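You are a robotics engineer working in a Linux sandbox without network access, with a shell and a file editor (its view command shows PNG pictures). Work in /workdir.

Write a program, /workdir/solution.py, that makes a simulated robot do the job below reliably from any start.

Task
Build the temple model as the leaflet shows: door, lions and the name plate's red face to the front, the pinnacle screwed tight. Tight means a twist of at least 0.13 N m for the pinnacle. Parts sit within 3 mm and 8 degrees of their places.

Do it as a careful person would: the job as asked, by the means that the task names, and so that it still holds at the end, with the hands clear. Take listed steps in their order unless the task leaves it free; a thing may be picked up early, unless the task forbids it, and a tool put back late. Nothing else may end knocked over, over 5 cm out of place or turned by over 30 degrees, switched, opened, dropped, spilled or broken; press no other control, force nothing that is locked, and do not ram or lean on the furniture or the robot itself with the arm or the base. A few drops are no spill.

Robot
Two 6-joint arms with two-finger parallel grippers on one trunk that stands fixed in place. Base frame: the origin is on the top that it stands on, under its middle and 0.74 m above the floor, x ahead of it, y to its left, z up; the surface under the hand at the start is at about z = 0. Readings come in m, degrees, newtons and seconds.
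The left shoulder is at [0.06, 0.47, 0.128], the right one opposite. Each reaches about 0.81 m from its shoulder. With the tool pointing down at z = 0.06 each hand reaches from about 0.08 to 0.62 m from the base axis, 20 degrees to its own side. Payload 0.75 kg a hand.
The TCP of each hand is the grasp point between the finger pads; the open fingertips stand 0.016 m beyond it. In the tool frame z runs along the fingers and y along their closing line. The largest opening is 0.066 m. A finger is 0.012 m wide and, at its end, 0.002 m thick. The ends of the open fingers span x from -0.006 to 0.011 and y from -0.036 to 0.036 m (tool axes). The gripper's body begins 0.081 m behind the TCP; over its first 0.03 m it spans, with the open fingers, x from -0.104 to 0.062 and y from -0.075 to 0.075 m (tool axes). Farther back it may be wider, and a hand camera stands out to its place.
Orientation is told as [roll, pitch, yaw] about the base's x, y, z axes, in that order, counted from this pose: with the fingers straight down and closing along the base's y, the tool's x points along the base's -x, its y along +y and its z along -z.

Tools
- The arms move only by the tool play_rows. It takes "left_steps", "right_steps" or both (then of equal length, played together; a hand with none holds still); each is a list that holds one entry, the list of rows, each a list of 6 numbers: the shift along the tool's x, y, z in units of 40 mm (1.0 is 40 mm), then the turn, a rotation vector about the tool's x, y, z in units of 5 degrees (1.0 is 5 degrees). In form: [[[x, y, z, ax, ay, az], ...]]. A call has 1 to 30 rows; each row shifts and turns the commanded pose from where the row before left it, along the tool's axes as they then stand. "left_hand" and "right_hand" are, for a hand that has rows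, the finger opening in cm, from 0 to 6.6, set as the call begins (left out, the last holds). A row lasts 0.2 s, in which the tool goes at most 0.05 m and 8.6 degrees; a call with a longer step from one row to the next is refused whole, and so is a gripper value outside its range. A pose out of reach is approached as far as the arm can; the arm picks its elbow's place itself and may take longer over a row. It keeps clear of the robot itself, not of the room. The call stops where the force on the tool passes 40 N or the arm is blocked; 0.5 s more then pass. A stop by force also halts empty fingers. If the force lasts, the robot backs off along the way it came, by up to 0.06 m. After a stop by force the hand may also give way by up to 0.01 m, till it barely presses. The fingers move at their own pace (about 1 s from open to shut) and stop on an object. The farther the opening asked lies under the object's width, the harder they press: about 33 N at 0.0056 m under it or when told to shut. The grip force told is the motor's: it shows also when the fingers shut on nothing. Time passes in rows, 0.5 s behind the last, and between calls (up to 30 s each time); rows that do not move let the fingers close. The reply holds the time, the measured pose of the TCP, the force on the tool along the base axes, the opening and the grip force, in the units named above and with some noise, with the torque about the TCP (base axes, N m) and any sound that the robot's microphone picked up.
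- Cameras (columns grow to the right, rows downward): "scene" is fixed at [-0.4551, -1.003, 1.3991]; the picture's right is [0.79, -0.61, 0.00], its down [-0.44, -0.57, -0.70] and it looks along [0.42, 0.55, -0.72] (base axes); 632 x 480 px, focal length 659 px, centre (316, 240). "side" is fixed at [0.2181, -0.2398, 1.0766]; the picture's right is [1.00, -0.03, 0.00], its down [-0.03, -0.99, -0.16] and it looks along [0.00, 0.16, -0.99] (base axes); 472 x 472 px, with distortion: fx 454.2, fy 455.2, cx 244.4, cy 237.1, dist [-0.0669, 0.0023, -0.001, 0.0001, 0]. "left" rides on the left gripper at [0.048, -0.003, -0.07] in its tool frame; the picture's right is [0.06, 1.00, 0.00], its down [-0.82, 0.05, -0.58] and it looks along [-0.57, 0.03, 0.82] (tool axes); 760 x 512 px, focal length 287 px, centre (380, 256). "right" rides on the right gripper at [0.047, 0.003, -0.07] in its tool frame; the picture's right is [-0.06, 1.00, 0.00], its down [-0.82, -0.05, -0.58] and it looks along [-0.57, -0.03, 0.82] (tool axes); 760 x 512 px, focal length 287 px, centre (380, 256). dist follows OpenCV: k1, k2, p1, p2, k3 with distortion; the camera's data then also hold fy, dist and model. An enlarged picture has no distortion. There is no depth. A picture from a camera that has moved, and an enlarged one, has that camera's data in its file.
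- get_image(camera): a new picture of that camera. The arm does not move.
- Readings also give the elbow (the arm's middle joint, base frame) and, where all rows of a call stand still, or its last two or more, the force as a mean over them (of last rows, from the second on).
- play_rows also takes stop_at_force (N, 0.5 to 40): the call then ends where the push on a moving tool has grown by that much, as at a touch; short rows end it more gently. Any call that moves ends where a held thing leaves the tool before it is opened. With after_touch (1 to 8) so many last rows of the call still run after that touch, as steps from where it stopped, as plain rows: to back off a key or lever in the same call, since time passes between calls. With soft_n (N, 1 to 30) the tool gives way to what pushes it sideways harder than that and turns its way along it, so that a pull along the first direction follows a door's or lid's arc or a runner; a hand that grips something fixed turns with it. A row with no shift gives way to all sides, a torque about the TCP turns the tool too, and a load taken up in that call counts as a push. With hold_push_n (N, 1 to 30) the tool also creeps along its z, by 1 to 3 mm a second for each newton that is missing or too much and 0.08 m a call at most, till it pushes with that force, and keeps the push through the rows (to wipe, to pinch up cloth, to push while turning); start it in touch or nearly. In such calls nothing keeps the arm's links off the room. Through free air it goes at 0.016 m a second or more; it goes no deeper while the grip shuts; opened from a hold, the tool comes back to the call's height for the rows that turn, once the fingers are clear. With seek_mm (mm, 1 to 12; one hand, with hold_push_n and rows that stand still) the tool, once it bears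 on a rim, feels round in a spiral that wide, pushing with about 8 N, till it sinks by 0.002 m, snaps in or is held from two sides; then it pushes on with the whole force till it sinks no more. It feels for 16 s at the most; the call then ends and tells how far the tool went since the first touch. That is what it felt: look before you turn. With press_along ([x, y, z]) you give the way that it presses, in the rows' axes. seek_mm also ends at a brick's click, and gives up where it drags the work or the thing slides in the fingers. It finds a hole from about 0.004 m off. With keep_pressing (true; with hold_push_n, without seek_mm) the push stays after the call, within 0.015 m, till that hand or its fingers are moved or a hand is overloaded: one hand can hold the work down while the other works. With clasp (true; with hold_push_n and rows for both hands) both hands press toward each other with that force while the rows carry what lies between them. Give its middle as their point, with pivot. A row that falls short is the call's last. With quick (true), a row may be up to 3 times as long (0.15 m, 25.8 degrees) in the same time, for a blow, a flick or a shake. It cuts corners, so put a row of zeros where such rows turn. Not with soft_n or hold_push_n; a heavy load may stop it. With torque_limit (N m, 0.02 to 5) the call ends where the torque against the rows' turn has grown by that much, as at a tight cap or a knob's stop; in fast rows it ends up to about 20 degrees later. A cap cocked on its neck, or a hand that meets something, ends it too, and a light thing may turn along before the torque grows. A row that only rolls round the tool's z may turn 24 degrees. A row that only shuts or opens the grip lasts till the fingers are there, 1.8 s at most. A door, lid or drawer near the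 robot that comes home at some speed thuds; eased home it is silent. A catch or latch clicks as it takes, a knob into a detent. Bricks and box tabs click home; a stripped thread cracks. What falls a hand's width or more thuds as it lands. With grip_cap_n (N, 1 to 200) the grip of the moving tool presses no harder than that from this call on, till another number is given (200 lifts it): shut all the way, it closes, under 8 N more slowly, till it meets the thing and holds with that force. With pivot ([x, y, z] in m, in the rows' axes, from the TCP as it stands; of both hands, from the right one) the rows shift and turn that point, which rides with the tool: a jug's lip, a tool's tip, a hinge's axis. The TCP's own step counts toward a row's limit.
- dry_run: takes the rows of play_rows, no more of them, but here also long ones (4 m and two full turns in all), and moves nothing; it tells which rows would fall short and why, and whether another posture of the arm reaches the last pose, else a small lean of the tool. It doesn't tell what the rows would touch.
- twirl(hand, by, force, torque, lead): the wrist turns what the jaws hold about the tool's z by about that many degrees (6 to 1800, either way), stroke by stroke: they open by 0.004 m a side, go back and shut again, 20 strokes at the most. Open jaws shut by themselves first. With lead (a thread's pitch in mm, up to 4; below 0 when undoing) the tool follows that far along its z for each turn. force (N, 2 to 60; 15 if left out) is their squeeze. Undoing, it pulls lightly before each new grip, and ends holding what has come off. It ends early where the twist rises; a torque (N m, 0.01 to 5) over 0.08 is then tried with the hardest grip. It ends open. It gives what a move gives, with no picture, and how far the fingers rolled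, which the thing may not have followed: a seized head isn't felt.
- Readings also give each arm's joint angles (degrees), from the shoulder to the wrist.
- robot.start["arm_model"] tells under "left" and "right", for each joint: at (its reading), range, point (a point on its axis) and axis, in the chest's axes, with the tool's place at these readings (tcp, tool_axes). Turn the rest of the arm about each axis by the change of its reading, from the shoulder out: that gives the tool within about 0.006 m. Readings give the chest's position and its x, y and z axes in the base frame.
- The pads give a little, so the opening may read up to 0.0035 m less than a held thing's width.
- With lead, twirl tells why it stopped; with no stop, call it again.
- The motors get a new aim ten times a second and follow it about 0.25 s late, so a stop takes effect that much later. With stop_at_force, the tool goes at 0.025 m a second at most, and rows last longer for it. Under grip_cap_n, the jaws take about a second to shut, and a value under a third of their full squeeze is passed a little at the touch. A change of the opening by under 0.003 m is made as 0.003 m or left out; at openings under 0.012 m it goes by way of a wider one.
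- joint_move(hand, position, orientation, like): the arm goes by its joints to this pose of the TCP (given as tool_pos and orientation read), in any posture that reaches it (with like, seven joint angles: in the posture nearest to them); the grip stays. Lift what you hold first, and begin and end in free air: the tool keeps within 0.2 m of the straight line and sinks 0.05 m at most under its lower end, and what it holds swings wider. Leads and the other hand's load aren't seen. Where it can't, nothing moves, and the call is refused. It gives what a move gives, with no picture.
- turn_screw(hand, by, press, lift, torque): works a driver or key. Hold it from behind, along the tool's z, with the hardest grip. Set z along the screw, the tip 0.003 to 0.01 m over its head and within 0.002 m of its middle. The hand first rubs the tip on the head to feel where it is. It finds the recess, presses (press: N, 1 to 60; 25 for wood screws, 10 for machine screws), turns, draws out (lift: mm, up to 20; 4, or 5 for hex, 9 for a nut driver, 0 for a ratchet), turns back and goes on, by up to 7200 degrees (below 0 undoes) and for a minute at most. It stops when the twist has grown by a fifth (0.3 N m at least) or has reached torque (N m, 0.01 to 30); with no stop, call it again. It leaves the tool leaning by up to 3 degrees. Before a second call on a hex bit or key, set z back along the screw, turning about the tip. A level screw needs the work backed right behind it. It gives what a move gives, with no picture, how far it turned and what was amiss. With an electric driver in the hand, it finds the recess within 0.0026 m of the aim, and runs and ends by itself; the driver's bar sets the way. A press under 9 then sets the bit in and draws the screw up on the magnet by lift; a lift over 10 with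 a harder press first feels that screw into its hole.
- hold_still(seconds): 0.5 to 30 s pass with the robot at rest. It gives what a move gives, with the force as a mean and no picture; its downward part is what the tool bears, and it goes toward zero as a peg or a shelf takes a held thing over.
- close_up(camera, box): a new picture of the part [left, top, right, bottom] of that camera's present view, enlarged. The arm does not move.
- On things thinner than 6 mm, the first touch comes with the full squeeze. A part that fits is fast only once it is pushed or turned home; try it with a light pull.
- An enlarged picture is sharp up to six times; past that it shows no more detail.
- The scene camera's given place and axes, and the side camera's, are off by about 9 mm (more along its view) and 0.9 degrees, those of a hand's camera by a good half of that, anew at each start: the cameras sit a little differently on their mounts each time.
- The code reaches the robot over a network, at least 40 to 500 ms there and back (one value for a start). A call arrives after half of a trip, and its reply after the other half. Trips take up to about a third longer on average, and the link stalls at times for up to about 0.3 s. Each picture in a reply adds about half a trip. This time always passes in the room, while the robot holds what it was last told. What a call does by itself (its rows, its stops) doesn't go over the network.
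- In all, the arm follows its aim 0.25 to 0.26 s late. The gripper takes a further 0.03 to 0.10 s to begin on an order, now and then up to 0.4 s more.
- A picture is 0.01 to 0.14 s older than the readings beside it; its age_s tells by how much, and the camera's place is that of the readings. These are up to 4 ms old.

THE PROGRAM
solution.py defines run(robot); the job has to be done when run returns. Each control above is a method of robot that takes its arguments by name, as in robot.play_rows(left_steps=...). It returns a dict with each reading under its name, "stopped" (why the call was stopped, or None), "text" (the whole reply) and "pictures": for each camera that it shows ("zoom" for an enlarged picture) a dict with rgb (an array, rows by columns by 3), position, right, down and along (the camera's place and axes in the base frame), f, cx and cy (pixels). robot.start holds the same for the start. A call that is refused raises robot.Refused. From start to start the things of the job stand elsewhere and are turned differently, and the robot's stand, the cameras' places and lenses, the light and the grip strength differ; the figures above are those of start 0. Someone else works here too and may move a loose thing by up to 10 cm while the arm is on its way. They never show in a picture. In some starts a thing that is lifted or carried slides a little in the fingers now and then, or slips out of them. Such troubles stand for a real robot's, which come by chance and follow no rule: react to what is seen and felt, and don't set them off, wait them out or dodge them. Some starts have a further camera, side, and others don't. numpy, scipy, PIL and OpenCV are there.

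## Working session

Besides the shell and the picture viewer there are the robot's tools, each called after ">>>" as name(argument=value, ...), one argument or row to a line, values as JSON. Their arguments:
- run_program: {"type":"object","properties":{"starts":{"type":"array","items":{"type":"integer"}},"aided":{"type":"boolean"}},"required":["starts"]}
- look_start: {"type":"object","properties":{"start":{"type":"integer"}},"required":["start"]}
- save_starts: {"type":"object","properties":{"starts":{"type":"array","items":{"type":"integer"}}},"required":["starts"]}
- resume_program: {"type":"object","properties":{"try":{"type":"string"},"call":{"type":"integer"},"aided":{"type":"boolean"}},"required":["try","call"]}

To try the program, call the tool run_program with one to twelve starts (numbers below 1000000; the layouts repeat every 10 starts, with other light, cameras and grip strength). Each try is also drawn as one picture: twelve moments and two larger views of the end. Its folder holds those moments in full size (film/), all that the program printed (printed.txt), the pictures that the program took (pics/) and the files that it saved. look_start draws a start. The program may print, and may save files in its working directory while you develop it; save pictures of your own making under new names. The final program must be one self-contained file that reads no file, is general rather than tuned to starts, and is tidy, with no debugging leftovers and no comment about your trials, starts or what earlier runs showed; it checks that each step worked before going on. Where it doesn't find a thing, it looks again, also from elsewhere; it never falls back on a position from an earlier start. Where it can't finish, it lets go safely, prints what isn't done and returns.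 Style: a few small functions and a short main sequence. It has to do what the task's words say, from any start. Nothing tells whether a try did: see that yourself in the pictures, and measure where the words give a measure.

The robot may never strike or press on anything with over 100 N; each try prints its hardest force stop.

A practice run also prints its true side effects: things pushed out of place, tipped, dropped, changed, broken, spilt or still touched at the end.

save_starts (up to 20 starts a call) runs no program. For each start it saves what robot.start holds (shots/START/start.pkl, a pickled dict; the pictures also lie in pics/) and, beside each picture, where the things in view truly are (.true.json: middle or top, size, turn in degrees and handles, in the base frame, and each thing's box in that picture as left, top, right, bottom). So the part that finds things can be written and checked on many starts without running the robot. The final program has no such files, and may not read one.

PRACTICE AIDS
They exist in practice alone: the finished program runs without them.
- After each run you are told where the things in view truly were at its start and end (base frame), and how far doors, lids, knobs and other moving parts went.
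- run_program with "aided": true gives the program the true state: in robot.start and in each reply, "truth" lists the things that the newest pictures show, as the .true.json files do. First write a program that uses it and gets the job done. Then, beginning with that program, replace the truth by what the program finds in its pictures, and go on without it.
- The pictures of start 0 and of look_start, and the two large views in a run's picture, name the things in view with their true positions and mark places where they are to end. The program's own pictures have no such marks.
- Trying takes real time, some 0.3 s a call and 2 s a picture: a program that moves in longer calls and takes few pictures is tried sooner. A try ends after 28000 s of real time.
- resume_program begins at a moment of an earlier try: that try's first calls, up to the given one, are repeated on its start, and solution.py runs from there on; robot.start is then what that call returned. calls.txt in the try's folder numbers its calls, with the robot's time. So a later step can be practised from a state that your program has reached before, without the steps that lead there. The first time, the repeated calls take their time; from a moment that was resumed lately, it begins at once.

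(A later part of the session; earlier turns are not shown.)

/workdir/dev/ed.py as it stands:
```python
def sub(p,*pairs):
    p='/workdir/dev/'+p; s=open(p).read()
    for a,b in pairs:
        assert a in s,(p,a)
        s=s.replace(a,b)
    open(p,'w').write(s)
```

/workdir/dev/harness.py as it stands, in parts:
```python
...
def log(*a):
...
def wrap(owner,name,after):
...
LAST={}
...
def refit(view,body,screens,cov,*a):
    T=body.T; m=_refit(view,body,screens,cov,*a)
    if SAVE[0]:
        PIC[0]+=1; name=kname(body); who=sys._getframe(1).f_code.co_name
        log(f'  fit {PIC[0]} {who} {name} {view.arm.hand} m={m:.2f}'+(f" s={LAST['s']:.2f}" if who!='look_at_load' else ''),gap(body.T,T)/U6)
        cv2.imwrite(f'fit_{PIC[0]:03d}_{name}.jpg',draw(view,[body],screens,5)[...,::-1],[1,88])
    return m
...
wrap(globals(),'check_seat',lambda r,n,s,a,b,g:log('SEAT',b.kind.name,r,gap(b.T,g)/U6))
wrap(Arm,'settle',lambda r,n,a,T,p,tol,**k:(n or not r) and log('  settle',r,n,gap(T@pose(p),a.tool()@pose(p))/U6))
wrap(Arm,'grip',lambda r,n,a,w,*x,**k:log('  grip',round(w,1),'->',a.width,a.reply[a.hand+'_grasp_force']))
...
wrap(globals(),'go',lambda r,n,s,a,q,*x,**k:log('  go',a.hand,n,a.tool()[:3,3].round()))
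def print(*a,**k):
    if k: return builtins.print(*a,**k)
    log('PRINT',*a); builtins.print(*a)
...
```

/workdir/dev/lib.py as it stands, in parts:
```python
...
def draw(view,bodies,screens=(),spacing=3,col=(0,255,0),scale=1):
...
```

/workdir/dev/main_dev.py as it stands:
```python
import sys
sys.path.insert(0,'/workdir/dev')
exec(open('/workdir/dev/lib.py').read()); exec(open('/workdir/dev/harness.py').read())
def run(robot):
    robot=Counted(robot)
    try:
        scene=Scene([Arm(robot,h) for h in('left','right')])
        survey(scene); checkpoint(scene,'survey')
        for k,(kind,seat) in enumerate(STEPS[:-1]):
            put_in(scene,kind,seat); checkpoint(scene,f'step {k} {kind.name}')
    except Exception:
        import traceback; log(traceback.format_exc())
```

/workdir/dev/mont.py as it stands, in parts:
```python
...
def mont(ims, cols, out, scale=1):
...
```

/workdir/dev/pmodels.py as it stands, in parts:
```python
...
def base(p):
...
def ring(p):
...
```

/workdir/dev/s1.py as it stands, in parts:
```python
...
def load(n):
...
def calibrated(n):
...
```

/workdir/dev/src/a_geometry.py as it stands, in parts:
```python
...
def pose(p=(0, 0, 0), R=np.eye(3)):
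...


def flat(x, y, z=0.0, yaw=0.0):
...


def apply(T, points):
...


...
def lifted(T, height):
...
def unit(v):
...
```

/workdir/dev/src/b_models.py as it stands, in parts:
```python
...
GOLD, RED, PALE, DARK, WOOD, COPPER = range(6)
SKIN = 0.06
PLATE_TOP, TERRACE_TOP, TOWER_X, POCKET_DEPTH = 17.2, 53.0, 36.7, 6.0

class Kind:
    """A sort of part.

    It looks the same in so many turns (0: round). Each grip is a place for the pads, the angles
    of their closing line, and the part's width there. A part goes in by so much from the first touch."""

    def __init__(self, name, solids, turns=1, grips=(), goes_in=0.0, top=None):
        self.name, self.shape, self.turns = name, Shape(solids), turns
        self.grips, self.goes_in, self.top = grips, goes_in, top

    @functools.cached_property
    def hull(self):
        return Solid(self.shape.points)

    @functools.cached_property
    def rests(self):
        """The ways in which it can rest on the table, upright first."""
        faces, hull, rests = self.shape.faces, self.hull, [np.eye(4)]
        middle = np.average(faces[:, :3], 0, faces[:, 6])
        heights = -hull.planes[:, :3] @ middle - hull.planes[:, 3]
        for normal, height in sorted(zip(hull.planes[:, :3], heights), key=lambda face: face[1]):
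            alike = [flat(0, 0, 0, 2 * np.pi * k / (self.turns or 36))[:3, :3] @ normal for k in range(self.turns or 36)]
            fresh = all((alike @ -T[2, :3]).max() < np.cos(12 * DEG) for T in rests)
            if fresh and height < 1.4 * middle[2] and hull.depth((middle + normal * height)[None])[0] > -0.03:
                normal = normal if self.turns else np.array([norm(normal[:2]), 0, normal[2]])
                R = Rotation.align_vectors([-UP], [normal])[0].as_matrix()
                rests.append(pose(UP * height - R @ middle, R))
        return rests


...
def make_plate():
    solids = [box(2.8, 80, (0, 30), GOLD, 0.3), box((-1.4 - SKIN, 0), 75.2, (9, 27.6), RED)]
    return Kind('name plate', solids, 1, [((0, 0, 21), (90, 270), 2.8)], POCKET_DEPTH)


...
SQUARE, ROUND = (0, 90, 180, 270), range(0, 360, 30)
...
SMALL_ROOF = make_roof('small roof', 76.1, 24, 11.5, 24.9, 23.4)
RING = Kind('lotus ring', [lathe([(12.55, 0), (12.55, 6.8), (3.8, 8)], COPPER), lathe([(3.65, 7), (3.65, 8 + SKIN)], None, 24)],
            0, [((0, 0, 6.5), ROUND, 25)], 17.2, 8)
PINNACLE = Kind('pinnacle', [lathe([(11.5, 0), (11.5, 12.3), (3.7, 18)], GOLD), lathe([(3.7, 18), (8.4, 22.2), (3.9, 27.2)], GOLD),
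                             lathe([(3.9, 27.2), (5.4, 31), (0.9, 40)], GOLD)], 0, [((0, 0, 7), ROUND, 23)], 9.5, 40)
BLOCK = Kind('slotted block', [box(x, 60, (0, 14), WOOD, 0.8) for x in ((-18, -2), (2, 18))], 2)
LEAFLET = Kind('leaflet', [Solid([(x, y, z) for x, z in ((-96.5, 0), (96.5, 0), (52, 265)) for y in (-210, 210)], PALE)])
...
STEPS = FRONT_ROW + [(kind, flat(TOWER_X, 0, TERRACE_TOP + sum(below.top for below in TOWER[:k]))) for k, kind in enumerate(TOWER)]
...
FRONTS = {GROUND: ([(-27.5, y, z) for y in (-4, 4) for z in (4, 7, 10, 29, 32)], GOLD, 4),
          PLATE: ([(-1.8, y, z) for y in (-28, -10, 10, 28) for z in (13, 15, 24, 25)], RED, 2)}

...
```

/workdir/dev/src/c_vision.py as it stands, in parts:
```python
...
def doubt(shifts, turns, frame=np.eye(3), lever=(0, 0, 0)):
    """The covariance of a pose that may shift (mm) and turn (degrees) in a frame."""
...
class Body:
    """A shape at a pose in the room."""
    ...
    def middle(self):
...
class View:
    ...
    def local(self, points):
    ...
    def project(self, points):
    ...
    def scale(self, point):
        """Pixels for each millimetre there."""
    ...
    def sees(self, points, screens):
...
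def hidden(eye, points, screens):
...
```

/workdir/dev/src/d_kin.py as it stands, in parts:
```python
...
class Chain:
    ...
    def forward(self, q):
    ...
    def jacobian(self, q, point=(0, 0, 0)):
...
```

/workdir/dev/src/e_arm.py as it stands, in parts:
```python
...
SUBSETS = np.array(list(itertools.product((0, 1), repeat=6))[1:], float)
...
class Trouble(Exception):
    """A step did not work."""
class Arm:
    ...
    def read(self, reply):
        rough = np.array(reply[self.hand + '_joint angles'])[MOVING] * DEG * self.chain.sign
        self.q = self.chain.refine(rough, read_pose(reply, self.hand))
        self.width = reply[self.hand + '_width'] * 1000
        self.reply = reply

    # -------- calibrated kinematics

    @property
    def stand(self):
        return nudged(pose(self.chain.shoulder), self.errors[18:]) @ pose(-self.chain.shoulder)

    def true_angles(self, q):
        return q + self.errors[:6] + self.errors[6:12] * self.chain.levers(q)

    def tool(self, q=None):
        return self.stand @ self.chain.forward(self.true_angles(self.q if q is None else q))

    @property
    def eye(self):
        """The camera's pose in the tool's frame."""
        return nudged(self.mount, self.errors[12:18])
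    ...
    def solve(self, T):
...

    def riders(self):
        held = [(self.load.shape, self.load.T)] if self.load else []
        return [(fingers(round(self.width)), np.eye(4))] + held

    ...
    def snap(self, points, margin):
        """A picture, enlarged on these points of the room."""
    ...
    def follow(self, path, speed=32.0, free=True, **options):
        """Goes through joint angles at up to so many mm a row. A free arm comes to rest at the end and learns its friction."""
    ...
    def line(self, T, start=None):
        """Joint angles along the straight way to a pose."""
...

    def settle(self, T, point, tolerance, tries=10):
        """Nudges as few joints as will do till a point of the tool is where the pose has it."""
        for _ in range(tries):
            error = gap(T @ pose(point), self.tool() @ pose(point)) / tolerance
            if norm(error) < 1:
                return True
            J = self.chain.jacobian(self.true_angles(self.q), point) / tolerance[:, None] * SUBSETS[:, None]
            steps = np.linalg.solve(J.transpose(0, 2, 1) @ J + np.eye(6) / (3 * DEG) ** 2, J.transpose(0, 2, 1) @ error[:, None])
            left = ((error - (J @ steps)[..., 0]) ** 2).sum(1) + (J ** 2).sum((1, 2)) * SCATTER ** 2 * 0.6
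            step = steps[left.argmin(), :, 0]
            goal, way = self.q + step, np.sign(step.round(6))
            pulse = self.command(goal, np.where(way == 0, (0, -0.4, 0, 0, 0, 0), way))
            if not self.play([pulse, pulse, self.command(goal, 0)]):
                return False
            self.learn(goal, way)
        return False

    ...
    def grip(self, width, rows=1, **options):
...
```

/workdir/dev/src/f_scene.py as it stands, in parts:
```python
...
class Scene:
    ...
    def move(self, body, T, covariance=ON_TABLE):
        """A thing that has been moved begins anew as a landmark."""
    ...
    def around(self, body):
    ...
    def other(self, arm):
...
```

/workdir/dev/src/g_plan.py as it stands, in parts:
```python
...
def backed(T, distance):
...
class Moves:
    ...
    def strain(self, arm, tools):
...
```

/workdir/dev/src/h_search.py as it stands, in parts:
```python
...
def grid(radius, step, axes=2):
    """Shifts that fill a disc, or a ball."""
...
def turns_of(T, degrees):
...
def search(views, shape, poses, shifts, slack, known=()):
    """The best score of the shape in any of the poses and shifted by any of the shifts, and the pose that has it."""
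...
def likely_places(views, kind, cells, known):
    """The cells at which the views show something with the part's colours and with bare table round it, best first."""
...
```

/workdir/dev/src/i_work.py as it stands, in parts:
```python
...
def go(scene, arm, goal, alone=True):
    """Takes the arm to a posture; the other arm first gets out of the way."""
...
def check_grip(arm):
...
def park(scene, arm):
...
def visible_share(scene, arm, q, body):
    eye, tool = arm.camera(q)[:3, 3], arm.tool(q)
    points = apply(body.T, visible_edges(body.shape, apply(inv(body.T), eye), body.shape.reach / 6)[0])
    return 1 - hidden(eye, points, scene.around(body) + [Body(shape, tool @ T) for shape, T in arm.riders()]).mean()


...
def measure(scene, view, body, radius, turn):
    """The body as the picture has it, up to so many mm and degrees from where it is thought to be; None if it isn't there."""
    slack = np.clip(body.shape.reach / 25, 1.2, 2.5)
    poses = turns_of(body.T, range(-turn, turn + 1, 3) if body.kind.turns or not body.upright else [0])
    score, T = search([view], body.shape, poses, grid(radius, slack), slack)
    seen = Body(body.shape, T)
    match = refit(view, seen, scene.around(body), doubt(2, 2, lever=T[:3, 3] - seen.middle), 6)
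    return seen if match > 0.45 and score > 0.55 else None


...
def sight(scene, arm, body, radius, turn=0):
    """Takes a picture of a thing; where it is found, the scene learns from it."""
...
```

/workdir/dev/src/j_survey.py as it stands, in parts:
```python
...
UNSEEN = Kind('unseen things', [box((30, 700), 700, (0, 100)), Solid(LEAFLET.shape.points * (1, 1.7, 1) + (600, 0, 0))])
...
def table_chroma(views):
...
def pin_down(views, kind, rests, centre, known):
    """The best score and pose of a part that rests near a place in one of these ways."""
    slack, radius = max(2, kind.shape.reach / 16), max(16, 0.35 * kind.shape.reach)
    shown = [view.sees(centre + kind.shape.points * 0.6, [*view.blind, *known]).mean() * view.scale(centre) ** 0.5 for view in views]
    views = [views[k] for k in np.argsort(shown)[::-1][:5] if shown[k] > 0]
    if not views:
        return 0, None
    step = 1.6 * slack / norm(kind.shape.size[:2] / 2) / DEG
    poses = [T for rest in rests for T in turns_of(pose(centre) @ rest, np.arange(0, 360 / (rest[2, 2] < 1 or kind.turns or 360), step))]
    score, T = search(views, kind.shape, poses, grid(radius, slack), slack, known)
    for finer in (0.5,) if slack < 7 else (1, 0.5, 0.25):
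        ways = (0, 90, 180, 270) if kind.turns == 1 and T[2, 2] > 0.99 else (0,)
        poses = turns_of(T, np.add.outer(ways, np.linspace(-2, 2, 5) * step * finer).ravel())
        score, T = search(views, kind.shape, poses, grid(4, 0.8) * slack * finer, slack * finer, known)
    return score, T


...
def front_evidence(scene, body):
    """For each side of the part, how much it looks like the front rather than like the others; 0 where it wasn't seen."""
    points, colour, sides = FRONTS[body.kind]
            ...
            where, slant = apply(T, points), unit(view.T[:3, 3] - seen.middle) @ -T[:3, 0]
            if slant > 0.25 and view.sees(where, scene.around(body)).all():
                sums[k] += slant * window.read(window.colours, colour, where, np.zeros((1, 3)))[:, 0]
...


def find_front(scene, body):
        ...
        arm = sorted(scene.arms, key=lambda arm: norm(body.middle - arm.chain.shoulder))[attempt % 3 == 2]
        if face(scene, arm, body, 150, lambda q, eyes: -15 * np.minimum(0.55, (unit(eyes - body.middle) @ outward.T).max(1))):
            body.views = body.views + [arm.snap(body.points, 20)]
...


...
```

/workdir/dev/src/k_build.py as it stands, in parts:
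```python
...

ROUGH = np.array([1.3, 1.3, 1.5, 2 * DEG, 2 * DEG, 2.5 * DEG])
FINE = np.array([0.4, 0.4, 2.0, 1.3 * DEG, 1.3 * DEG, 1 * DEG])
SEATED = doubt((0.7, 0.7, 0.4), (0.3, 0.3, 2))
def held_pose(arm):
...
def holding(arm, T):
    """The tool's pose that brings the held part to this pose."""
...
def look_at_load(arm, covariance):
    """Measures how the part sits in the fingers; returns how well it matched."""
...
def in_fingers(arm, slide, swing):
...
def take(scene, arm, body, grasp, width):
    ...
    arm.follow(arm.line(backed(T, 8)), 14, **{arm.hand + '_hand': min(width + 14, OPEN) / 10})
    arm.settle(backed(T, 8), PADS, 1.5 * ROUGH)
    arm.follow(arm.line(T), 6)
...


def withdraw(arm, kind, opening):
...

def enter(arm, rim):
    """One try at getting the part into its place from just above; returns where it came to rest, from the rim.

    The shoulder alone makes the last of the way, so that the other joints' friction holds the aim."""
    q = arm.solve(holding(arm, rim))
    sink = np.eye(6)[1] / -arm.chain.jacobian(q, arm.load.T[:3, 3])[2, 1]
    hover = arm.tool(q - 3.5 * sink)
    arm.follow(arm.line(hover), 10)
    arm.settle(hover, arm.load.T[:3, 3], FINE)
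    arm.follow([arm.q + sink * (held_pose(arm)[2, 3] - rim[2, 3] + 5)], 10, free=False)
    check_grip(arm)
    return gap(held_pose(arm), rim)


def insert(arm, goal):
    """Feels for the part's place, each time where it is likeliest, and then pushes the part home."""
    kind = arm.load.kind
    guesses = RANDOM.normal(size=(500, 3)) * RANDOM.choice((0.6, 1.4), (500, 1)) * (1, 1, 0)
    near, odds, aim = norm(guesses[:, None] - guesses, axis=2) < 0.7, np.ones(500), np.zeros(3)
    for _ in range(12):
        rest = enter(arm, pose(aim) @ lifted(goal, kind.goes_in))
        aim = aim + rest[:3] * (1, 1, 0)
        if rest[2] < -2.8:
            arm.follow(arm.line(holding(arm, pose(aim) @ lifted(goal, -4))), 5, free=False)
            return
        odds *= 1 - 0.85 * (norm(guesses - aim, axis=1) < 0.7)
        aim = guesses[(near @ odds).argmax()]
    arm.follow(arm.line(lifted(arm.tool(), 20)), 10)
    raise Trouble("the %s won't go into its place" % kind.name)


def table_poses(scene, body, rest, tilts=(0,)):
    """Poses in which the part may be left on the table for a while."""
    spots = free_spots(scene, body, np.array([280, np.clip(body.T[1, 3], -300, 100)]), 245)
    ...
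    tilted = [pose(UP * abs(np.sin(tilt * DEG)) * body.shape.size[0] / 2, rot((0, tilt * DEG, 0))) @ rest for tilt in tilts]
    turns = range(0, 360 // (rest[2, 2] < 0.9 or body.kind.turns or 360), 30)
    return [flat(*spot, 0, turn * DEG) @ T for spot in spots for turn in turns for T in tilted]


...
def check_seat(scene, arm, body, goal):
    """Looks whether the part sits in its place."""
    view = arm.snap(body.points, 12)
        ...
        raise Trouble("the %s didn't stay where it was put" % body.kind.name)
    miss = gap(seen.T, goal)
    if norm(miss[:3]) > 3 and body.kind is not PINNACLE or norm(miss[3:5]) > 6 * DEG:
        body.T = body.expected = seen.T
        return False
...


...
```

View /workdir/dev/m.png

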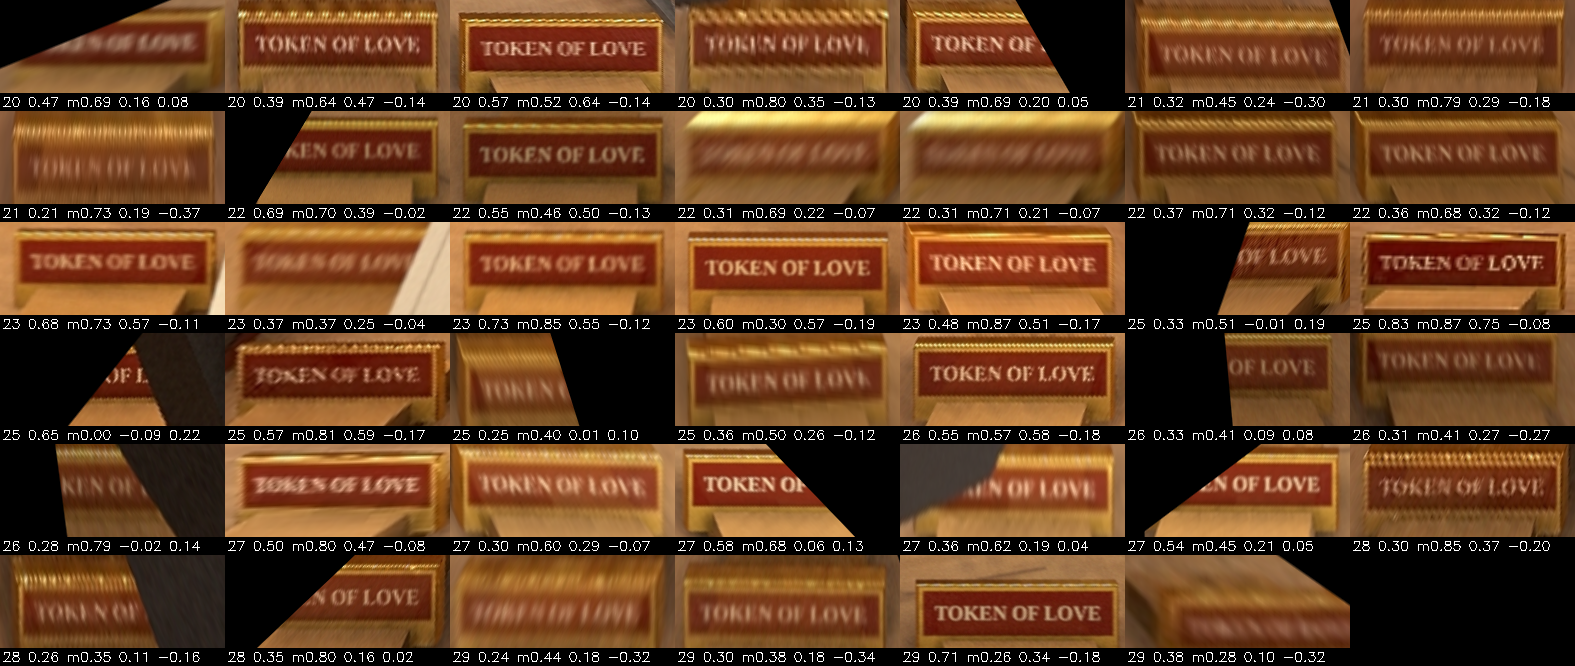

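```bash
cd /workdir/dev; cat > /tmp/e1.py <<'EOF'
from ed import sub
sub('src/b_models.py',
("box((-1.4 - SKIN, 0), 75.2, (9, 27.6), RED)","box((-1.4 - SKIN, 0), 75.2, (12, 27.8), RED)"),
("for z in (13, 15, 24, 25)], RED, 2)}","for z in (14.5, 25)], RED, 2)}"),
("PLATE_TOP, TERRACE_TOP, TOWER_X, POCKET_DEPTH = 17.2, 53.0, 36.7, 6.0","PLATE_TOP, TERRACE_TOP, TOWER_X, POCKET_DEPTH, THREAD = 17.2, 53.0, 36.7, 6.0, 4.4"),
("0, [((0, 0, 6.5), ROUND, 25)], 17.2, 8)","0, [((0, 0, 6.5), ROUND, 25)], 17.2, 8 + THREAD)"),
("ROUND, 23)], 9.5, 40)","ROUND, 23)], 9.5 - THREAD, 40)"),
("    It looks the same in so many turns (0: round). Each grip is a place for the pads, the angles\n    of their closing line, and the part's width there. A part goes in by so much from the first touch.",
 "    It looks the same in so many turns (0: round). Each grip is a place for the pads, the angles of their closing line,\n    and the part's width there. A part goes in by so much from the first touch; the next one comes to rest on its top."),
)
sub('src/e_arm.py',
('''    def settle(self, T, point, tolerance, tries=10):
        """Nudges as few joints as will do till a point of the tool is where the pose has it."""
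        for _ in range(tries):
            error = gap(T @ pose(point), self.tool() @ pose(point)) / tolerance
''','''    def settle(self, T, point, weight):
        """Nudges as few joints as will do till a point of the tool is where the pose has it, the weighted error under 1."""
        for _ in range(10):
            error = weight @ gap(T @ pose(point), self.tool() @ pose(point))
'''),
("J = self.chain.jacobian(self.true_angles(self.q), point) / tolerance[:, None] * SUBSETS[:, None]","J = weight @ self.chain.jacobian(self.true_angles(self.q), point) * SUBSETS[:, None]"),
("    def riders(self):","""    @property
    def twist(self):
        \"\"\"The torque (N m) against the wrist's clockwise turn.\"\"\"
        return -np.dot(self.reply[self.hand + '_torque'], self.chain.forward(self.q)[:3, 2])

    def riders(self):"""))
sub('src/i_work.py',
("    return 1 - hidden(eye, points, scene.around(body) + [Body(shape, tool @ T) for shape, T in arm.riders()]).mean()",
 "    screens = [other for other in scene.around(body) if other.kind is not UNSEEN]\n    return 1 - hidden(eye, points, screens + [Body(shape, tool @ T) for shape, T in arm.riders()]).mean()"),
('''    slack = np.clip(body.shape.reach / 25, 1.2, 2.5)
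    poses = turns_of(body.T, range(-turn, turn + 1, 3) if body.kind.turns or not body.upright else [0])
    score, T = search([view], body.shape, poses, grid(radius, slack), slack)
    seen = Body(body.shape, T)
    match = refit(view, seen, scene.around(body), doubt(2, 2, lever=T[:3, 3] - seen.middle), 6)
    return seen if match > 0.45 and score > 0.55 else None
''','''    screens, covariance = scene.around(body), doubt(2, 2, lever=body.T[:3, 3] - body.middle)
    seen = Body(body.shape, body.T)
    if refit(view, seen, screens, covariance, 0) > 0.66:
        return seen
    slack = np.clip(body.shape.reach / 25, 1.2, 2.5)
    poses = turns_of(body.T, range(-turn, turn + 1, 3) if body.kind.turns or not body.upright else [0])
    before = [other for other in screens if norm(view.local(other.middle)) < norm(view.local(body.middle)) and other.placed]
    score, seen.T = search([view], body.shape, poses, grid(radius, slack), slack, before)
    match = refit(view, seen, screens, covariance, 6)
    return seen if match > 0.45 and score + match > 1.1 else None
'''))
sub('src/j_survey.py',
("if slant > 0.25 and view.sees","if slant > 0.4 and view.sees"),
("np.minimum(0.55, (unit(eyes","np.minimum(0.65, (unit(eyes"),
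("    poses = [T for rest in rests for T in turns_of(pose(centre) @ rest, np.arange(0, 360 / (rest[2, 2] < 1 or kind.turns or 360), step))]\n",
 "    poses = [T for rest in rests for T in turns_of(pose(centre) @ rest, np.arange(0, 360 / (rest[2, 2] < 1 or kind.turns or 360), step))]\n    poses = [T for T in poses if kind is not LEAFLET or T[:3, 0] @ centre > 0]\n"),
("if kind.turns == 1 and T[2, 2] > 0.99 else (0,)","if kind.grips and kind.turns == 1 and T[2, 2] > 0.99 else (0,)"))
s=open('src/k_build.py').read()
a=s.index('def enter('); b=s.index('def table_poses')
s=s[:a]+'''def enter(arm, rim):
    """One try at getting the part into its place from just above; returns where it came to rest, from the rim.

    The shoulder alone takes it past the rim, so that the other joints' friction holds the aim."""
    q, point = arm.solve(holding(arm, rim)), arm.load.T[:3, 3]
    arc = arm.chain.jacobian(q, point)[:, 1]
    sink, hover = np.eye(6)[1] / -arc[2], arm.tool(q + np.eye(6)[1] * 5.5 / arc[2])
    arm.follow(arm.line(hover), 10)
    arm.settle(hover, point, FINE @ (np.eye(6) - np.outer(arc / arc[2] * (1, 1, 0, 1, 1, 1), np.eye(6)[2])))
    inside = arm.q + sink * (held_pose(arm)[2, 3] - rim[2, 3] + 4)
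    arm.follow([inside, inside + arm.solve(holding(arm, lifted(rim, -4))) - q], 7, free=False)
    check_grip(arm)
    return gap(held_pose(arm), rim)


def insert(arm, goal):
    """Feels for the part's place, each time where it is likeliest, and then pushes the part home."""
    kind = arm.load.kind
    guesses = RANDOM.normal(size=(500, 3)) * RANDOM.choice((0.6, 1.4), (500, 1)) * (1, 1, 0)
    near, odds, aim = norm(guesses[:, None] - guesses, axis=2) < 0.7, np.ones(500), np.zeros(3)
    for _ in range(10):
        rest = enter(arm, pose(aim) @ lifted(goal, kind.goes_in))
        if rest[2] < -3.2:
            arm.follow(arm.line(holding(arm, pose(aim) @ lifted(goal, -5))), 5, free=False)
            return
        odds *= 1 - 0.85 * (norm(guesses - aim - rest[:3] * (1, 1, 0), axis=1) < 0.7)
        aim = guesses[(near @ odds).argmax()]
        arm.follow(arm.line(holding(arm, lifted(goal, kind.goes_in + 14))), 10)
        look_at_load(arm, in_fingers(arm, 0.5, 2))
    raise Trouble("the %s won't go into its place" % kind.name)


'''+s[b:]
open('src/k_build.py','w').write(s)
sub('src/k_build.py',
("ROUGH = np.array([1.3, 1.3, 1.5, 2 * DEG, 2 * DEG, 2.5 * DEG])\nFINE = np.array([0.4, 0.4, 2.0, 1.3 * DEG, 1.3 * DEG, 1 * DEG])",
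 "ROUGH = inv(np.diag([1.3, 1.3, 1.5, 2 * DEG, 2 * DEG, 2.5 * DEG]))\nFINE = inv(np.diag([0.4, 0.4, 2.5, 1.3 * DEG, 1.3 * DEG, 1 * DEG]))"),
("PADS, 1.5 * ROUGH)","PADS, ROUGH / 1.5)"),
('''    miss = gap(seen.T, goal)
    if norm(miss[:3]) > 3 and body.kind is not PINNACLE or norm(miss[3:5]) > 6 * DEG:
''','''    miss, ray = seen.middle - apply(goal, body.shape.middle), unit(seen.middle - view.T[:3, 3])
    if norm(np.cross(miss, ray)) > 2.5 or abs(miss @ ray) > 5 or norm(gap(seen.T, goal)[3:5]) > 6 * DEG:
'''),
('    """Looks whether the part sits in its place."""','    """Looks whether the part sits in its place; a picture tells distances less well than bearings."""'))
open('src/l_screw.py','w').write('''

# ---------------------------------------------------------------- screwing the pinnacle on

TIGHT = 0.21
PINCH = np.array([0.0, 0, 11])
CENTRED = inv(np.diag([0.8, 0.8, 1.2, 1.5 * DEG, 1.5 * DEG, 4 * DEG]))


class Stroke:
    """Tool poses that turn about the pinnacle's upright axis; near the end of the arm's reach the tool leans."""

    def __init__(self, scene, point):
        self.point = point
        arms = sorted(scene.arms, key=lambda arm: norm(point - arm.chain.shoulder))
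        for (self.lean, self.half), self.arm in itertools.product([(0, 72), (4, 60), (8, 60), (13, 48), (20, 48), (30, 36)], arms):
            if self.arm.chain.strain(self.path(-self.half, self.half)).max() < 1.5:
                return
        raise Trouble('the pinnacle is out of reach')

    def at(self, angle, lean=None):
        x, y, _ = self.point - self.arm.chain.shoulder
        R = rot(UP * (np.arctan2(y, x) - angle * DEG)) @ DOWN @ rot([0, -(lean or self.lean) * DEG, 0])
        return pose(self.point - R @ PINCH, R)

    def path(self, first, last, press=0):
        angles = np.linspace(first, last, int(abs(last - first) / 8) + 2)[1:]
        return self.arm.solve(np.array([lifted(self.at(angle), -press) for angle in angles]))


def wind(stroke, twists):
    """Grips and turns step by step, noting the twist; returns the angle reached and whether the pinnacle is tight."""
    arm, angle = stroke.arm, -stroke.half
    arm.settle(stroke.at(angle), PINCH, CENTRED)
    arm.grip(0)
    while angle < stroke.half and 19.5 < arm.width < 23.2:
        step = np.clip(24 - 100 * max(0, twists[-1]), 6, 24)
        if not arm.follow(stroke.path(angle, angle + step, 1), free=False, torque_limit=0.4):
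            raise Trouble('the turning was stopped: %s' % arm.reply['stopped'])
        angle += step
        twists.append(arm.twist)
        if min(twists[-2:]) - np.clip(np.median(twists), 0, 0.06) > TIGHT:
            return angle, True
    if angle < stroke.half:
        raise Trouble("the fingers don't hold the pinnacle")
    return angle, False


def unwind(scene, stroke, angle):
    """Turns the storeys back through their play till the top roof stands square."""
    arm, roof = stroke.arm, next(body for body in scene.things if body.kind is SMALL_ROOF)
    for _ in range(2):
        seen = measure(scene, arm.snap(roof.points, 8), roof, 4, 21)
        skew = gap(seen.T, scene.base.T @ roof.seat)[5] / DEG if seen else 0
        if abs(skew) > 1.5:
            arm.follow(stroke.path(angle, angle + skew), free=False)
            angle += skew


def screw(scene, pinnacle):
    """Turns the pinnacle stroke by stroke till it is tight."""
    stroke = Stroke(scene, apply(pinnacle.T, UP * (8 - THREAD)))
    arm, twists = stroke.arm, [0]
    arm.grip(46)
    go(scene, arm, arm.solve(backed(stroke.at(0, max(17, stroke.lean)), 60)))
    if not sight(scene, arm, pinnacle, 5):
        raise Trouble('the pinnacle is not where it was put')
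    stroke.point[:2] = pinnacle.T[:2, 3]
    try:
        for T in (stroke.at(0, max(17, stroke.lean)), stroke.at(0)):
            arm.follow(arm.line(T), 10)
        angle = 0
        for _ in range(30):
            arm.follow(stroke.path(angle, -stroke.half))
            angle, tight = wind(stroke, twists)
            if tight:
                return unwind(scene, stroke, angle)
            arm.grip(36)
        raise Trouble("the pinnacle turns but doesn't get tight")
    finally:
        arm.grip(46)
        for T in (stroke.at(0), stroke.at(0, max(17, stroke.lean))):
            arm.follow(arm.line(T), 10)
        withdraw(arm, PINNACLE, 46)


def screw_tight(scene):
    """Screws the pinnacle on and looks whether it has come down onto the ring."""
    pinnacle = next(body for body in scene.things if body.kind is PINNACLE)
    for _ in range(3):
        try:
            screw(scene, pinnacle)
            break
        except Trouble as trouble:
            print(trouble)
    else:
        raise Trouble('the pinnacle is not tight')
    lowered = scene.move(pinnacle, lifted(pinnacle.T, -THREAD))
    if not check_seat(scene, min(scene.arms, key=lambda arm: norm(arm.tool()[:3, 3] - lowered.middle)), lowered, lowered.T):
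        raise Trouble("the pinnacle is tight but doesn't sit on the ring")
''')
sub('harness.py',
("+(f\" s={LAST['s']:.2f}\" if who!='look_at_load' else '')","+(f\" s={LAST.pop('s'):.2f}\" if 's' in LAST else '')"),
("lambda r,n,a,T,p,tol,**k:","lambda r,n,a,T,p,tol:"),
("def print(*a,**k):","wrap(globals(),'wind',lambda r,n,s,t:log(' wind',r,s.lean,np.array(t[-n:]),gap(s.arm.tool()@pose(PINCH),pose(s.point))[:3],tru('pinnacle','small roof',robot=s.arm.robot)))\ndef tru(*names,robot): return [(t['name'][:5],t['centre'],t['yaw'],t['tilt']) for t in robot.truth if t['name'] in names]\ndef print(*a,**k):"))
sub('main_dev.py',("enumerate(STEPS[:-1])","enumerate(STEPS)"),("    except Exception:","        screw_tight(scene); log('DONE')\n        for arm in scene.arms: park(scene,arm)\n    except Exception:"))
EOF
cp /tmp/e1.py ./_e.py; python3 _e.py && cp main_dev.py ../solution.py; export OMP_NUM_THREADS=1 OPENBLAS_NUM_THREADS=1; python3 s5.py 21 27 29
```

```text
21 base [-9. 40.] [-289. -335.] 1.27 1.21 1.28 1.41 1.28[ground storey 1 -90 0] 1.22 1.29 1.39 1.29 1.22 1.23 1.23 1.09 1.13 0.88[pinnacle 1 -0 107] 1.38 28s 38 [0.99 1.71 2.99] [ 0.    0.55 -0.26 -0.27] [0. 0.]
27 base [-17.   2.] [-297. -418.] 1.23[leaflet 3 1 0] 1.30 1.18 1.35 1.27 1.35 1.19 1.35 1.24 1.19 1.07 1.05 1.01 1.08 1.13 1.26 22s 39 [1.06 1.81 2.79] [ 0.    0.    0.   -0.31] [0. 0.]
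29 base [  4. -33.] [329.  57.] 1.31 1.32 1.30 1.25 1.17 1.28 1.23 1.18 1.22 1.20 1.05 1.14 1.04 0.95 0.65[pinnacle 11 0 0] 1.29 49s 42 [1.12 1.96 3.2 ] [ 0.  -0.3  0.   0. ] [0.25 0.  ]
```

```bash
cd /workdir/dev; export OMP_NUM_THREADS=1 OPENBLAS_NUM_THREADS=1; cat > p2.py <<'EOF'
exec(open('/workdir/dev/s1.py').read())
ims=[]
print([(np.arccos(T[2,2])/DEG,T[:3,3]) for T in PINNACLE.rests])
for n in (29,21,22):
    st,arms,V,B=calibrated(n)
    for a in arms: a.table=table_chroma(V['survey',a.hand])
    vs=V['survey','left']+V['survey','right']
    b=[b for b in B if b.kind is PINNACLE][0]; known=[o for o in B if o is not b]; print(b.t)
    pl=list(itertools.islice(likely_places(vs,PINNACLE,FLOOR,known),3)); print(pl)
    for r in PINNACLE.rests: sc,T=pin_down(vs,PINNACLE,[r],pl[0],known); print(round(sc,2),apply(T,PINNACLE.shape.middle),T[:3,2])
    s=Body(PINNACLE.shape,T); k=0
    for v in vs:
        if v.sees(s.middle[None],v.blind)[0] and k<7:
            u=v.project(s.middle).astype(int); r=int(35*v.scale(s.middle)); im=cv2.copyMakeBorder(draw(v,[s],(),2,scale=3),900,900,900,900,0); u=u*3+900; r*=3
            ims.append(cv2.resize(im[u[1]-r:u[1]+r,u[0]-r:u[0]+r],(260,260),interpolation=cv2.INTER_AREA)); k+=1
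mont(ims,6,'/workdir/dev/m.png')
EOF
python3 p2.py
```

```text
[(np.float64(0.0), array([0., 0., 0.])), (np.float64(107.30807022111897), array([-12.52,  -0.01,  14.58]))]
{'name': 'pinnacle', 'centre': [0.232, -0.382, 0.008], 'size': [0.024, 0.024, 0.04], 'yaw': -152.0, 'tilt': 106, 'foot_top_z': [-0.011, 0.028]}
[array([ 235., -375.,    0.]), array([ 235., -400.,    0.]), array([ 640., -605.,    0.])]
0.65 [ 237.  -369.8   20. ] [0. 0. 1.]
0.5 [ 244.05 -372.89    8.63] [ 0.94 -0.17 -0.3 ]
{'name': 'pinnacle', 'centre': [0.303, -0.506, 0.009], 'size': [0.024, 0.024, 0.04], 'yaw': 116.0, 'tilt': 107, 'foot_top_z': [-0.009, 0.026]}
[array([ 305., -520.,    0.]), array([ 290., -500.,    0.]), array([605., 455.,   0.])]
0.72 [ 303.  -518.8   20. ] [0. 0. 1.]
0.88 [ 298.3  -507.2     8.63] [-0.37  0.88 -0.3 ]
{'name': 'pinnacle', 'centre': [0.332, -0.512, 0.008], 'size': [0.024, 0.024, 0.04], 'yaw': 55.0, 'tilt': 106, 'foot_top_z': [-0.011, 0.028]}
[array([ 330., -520.,    0.]), array([620., 465.,   0.]), array([ 230., -650.,    0.])]
0.67 [ 330.8 -522.8   20. ] [0. 0. 1.]
0.85 [ 328.89 -512.09    8.63] [-0.19  0.94 -0.3 ]
```

View /workdir/dev/m.png

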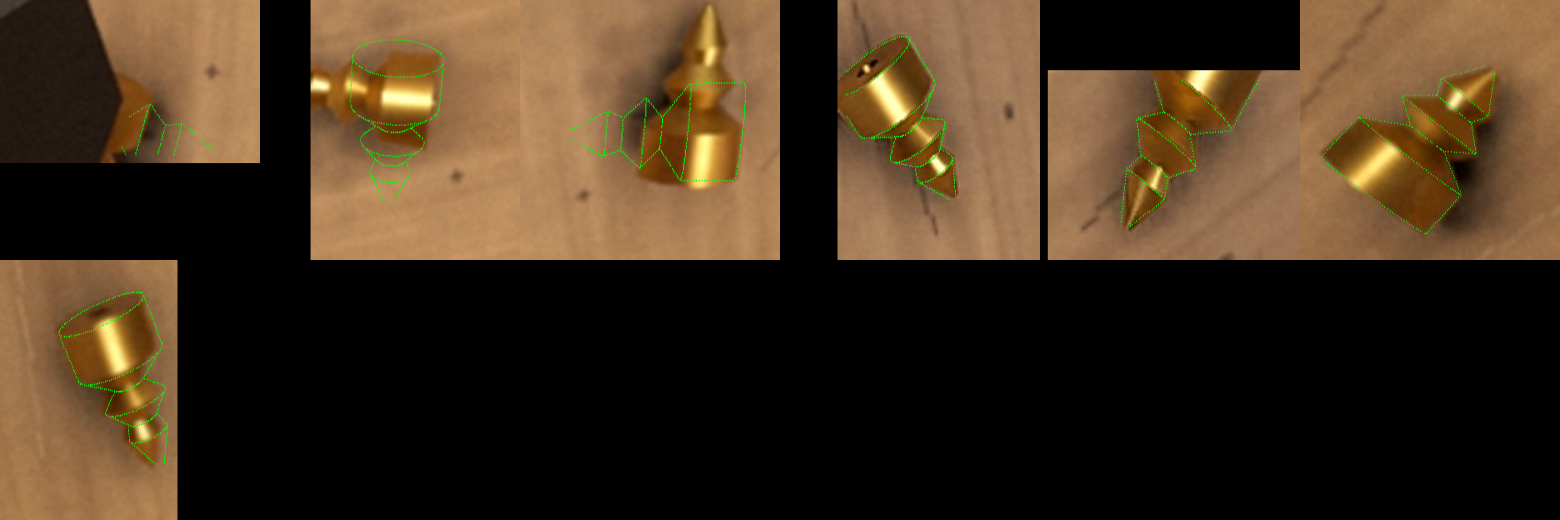

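```bash
cd /workdir/dev; cat > _e.py <<'EOF'
from ed import sub
sub('src/j_survey.py',
("    poses = [T for rest in rests for T in turns_of(pose(centre) @ rest, np.arange(0, 360 / (rest[2, 2] < 1 or kind.turns or 360), step))]\n",
 "    poses = [flat(*centre, yaw * DEG) @ rest for rest in rests for yaw in np.arange(0, kind.period(rest), step)]\n"))
sub('src/b_models.py',("    @functools.cached_property\n    def hull(self):","""    def period(self, T):
        \"\"\"After how many degrees about the upright the part looks the same again, posed like this.\"\"\"
        return 360 // (self.turns or 360) if abs(T[2, 2]) > 0.99 else 360

    @functools.cached_property
    def hull(self):"""))
sub('src/k_build.py',("    turns = range(0, 360 // (rest[2, 2] < 0.9 or body.kind.turns or 360), 30)\n    return [flat(*spot, 0, turn * DEG) @ T for spot in spots for turn in turns for T in tilted]",
"    return [flat(*spot, 0, turn * DEG) @ T for spot in spots for T in tilted for turn in range(0, body.kind.period(T), 30)]"))
EOF
python3 _e.py; export OMP_NUM_THREADS=1 OPENBLAS_NUM_THREADS=1; python3 s5.py 29; cat > /workdir/dev/summ.py <<'EOF'
import sys,glob,re
# one-line-per-start summary of the logs of a run
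for d in sorted(glob.glob(f'/workdir/runs/{sys.argv[1]}*')):
    L=open(d+'/log.txt').read().split('\n'); out=[]; ent=0; sf=0
    for l in L:
        if ' enter ' in l: ent+=1
        if 'settle False' in l: sf+=1
        m=re.search(r'CHECKPOINT (\d+) step \d+ (.*)',l)
        if m:
            if ent!=1: out.append(f'{m[2]}x{ent}')
            ent=0
        if 'PRINT' in l or 'STOPPED' in l or 'REFUSED' in l or 'Error' in l or 'Trouble' in l or ('TEXT' in l and 'ound' in l): out.append(re.sub(r' t=\d+ r=\d+|PRINT ','',l)[:110])
        if 'SEAT' in l and 'False' in l: out.append(re.sub(r' t=\d+ r=\d+','',l))
    last=[l for l in L if l.startswith('[')][-1]
    print(d.split('/')[-1],'DONE' if any('DONE' in l for l in L) else 'NOT DONE',last.split(']')[0]+']',f'settlefail {sf}','|','; '.join(out))
EOF
```

```text
29 base [  4. -33.] [329.  57.] 1.31 1.32 1.30 1.25 1.17 1.28 1.23 1.18 1.22 1.20 1.05 1.14 1.04 0.95 0.85[pinnacle 0 0 107] 1.29 58s 42 [1.12 1.96 3.2 ] [ 0.  -0.3  0.   0. ] [0.25 0.  ]
```

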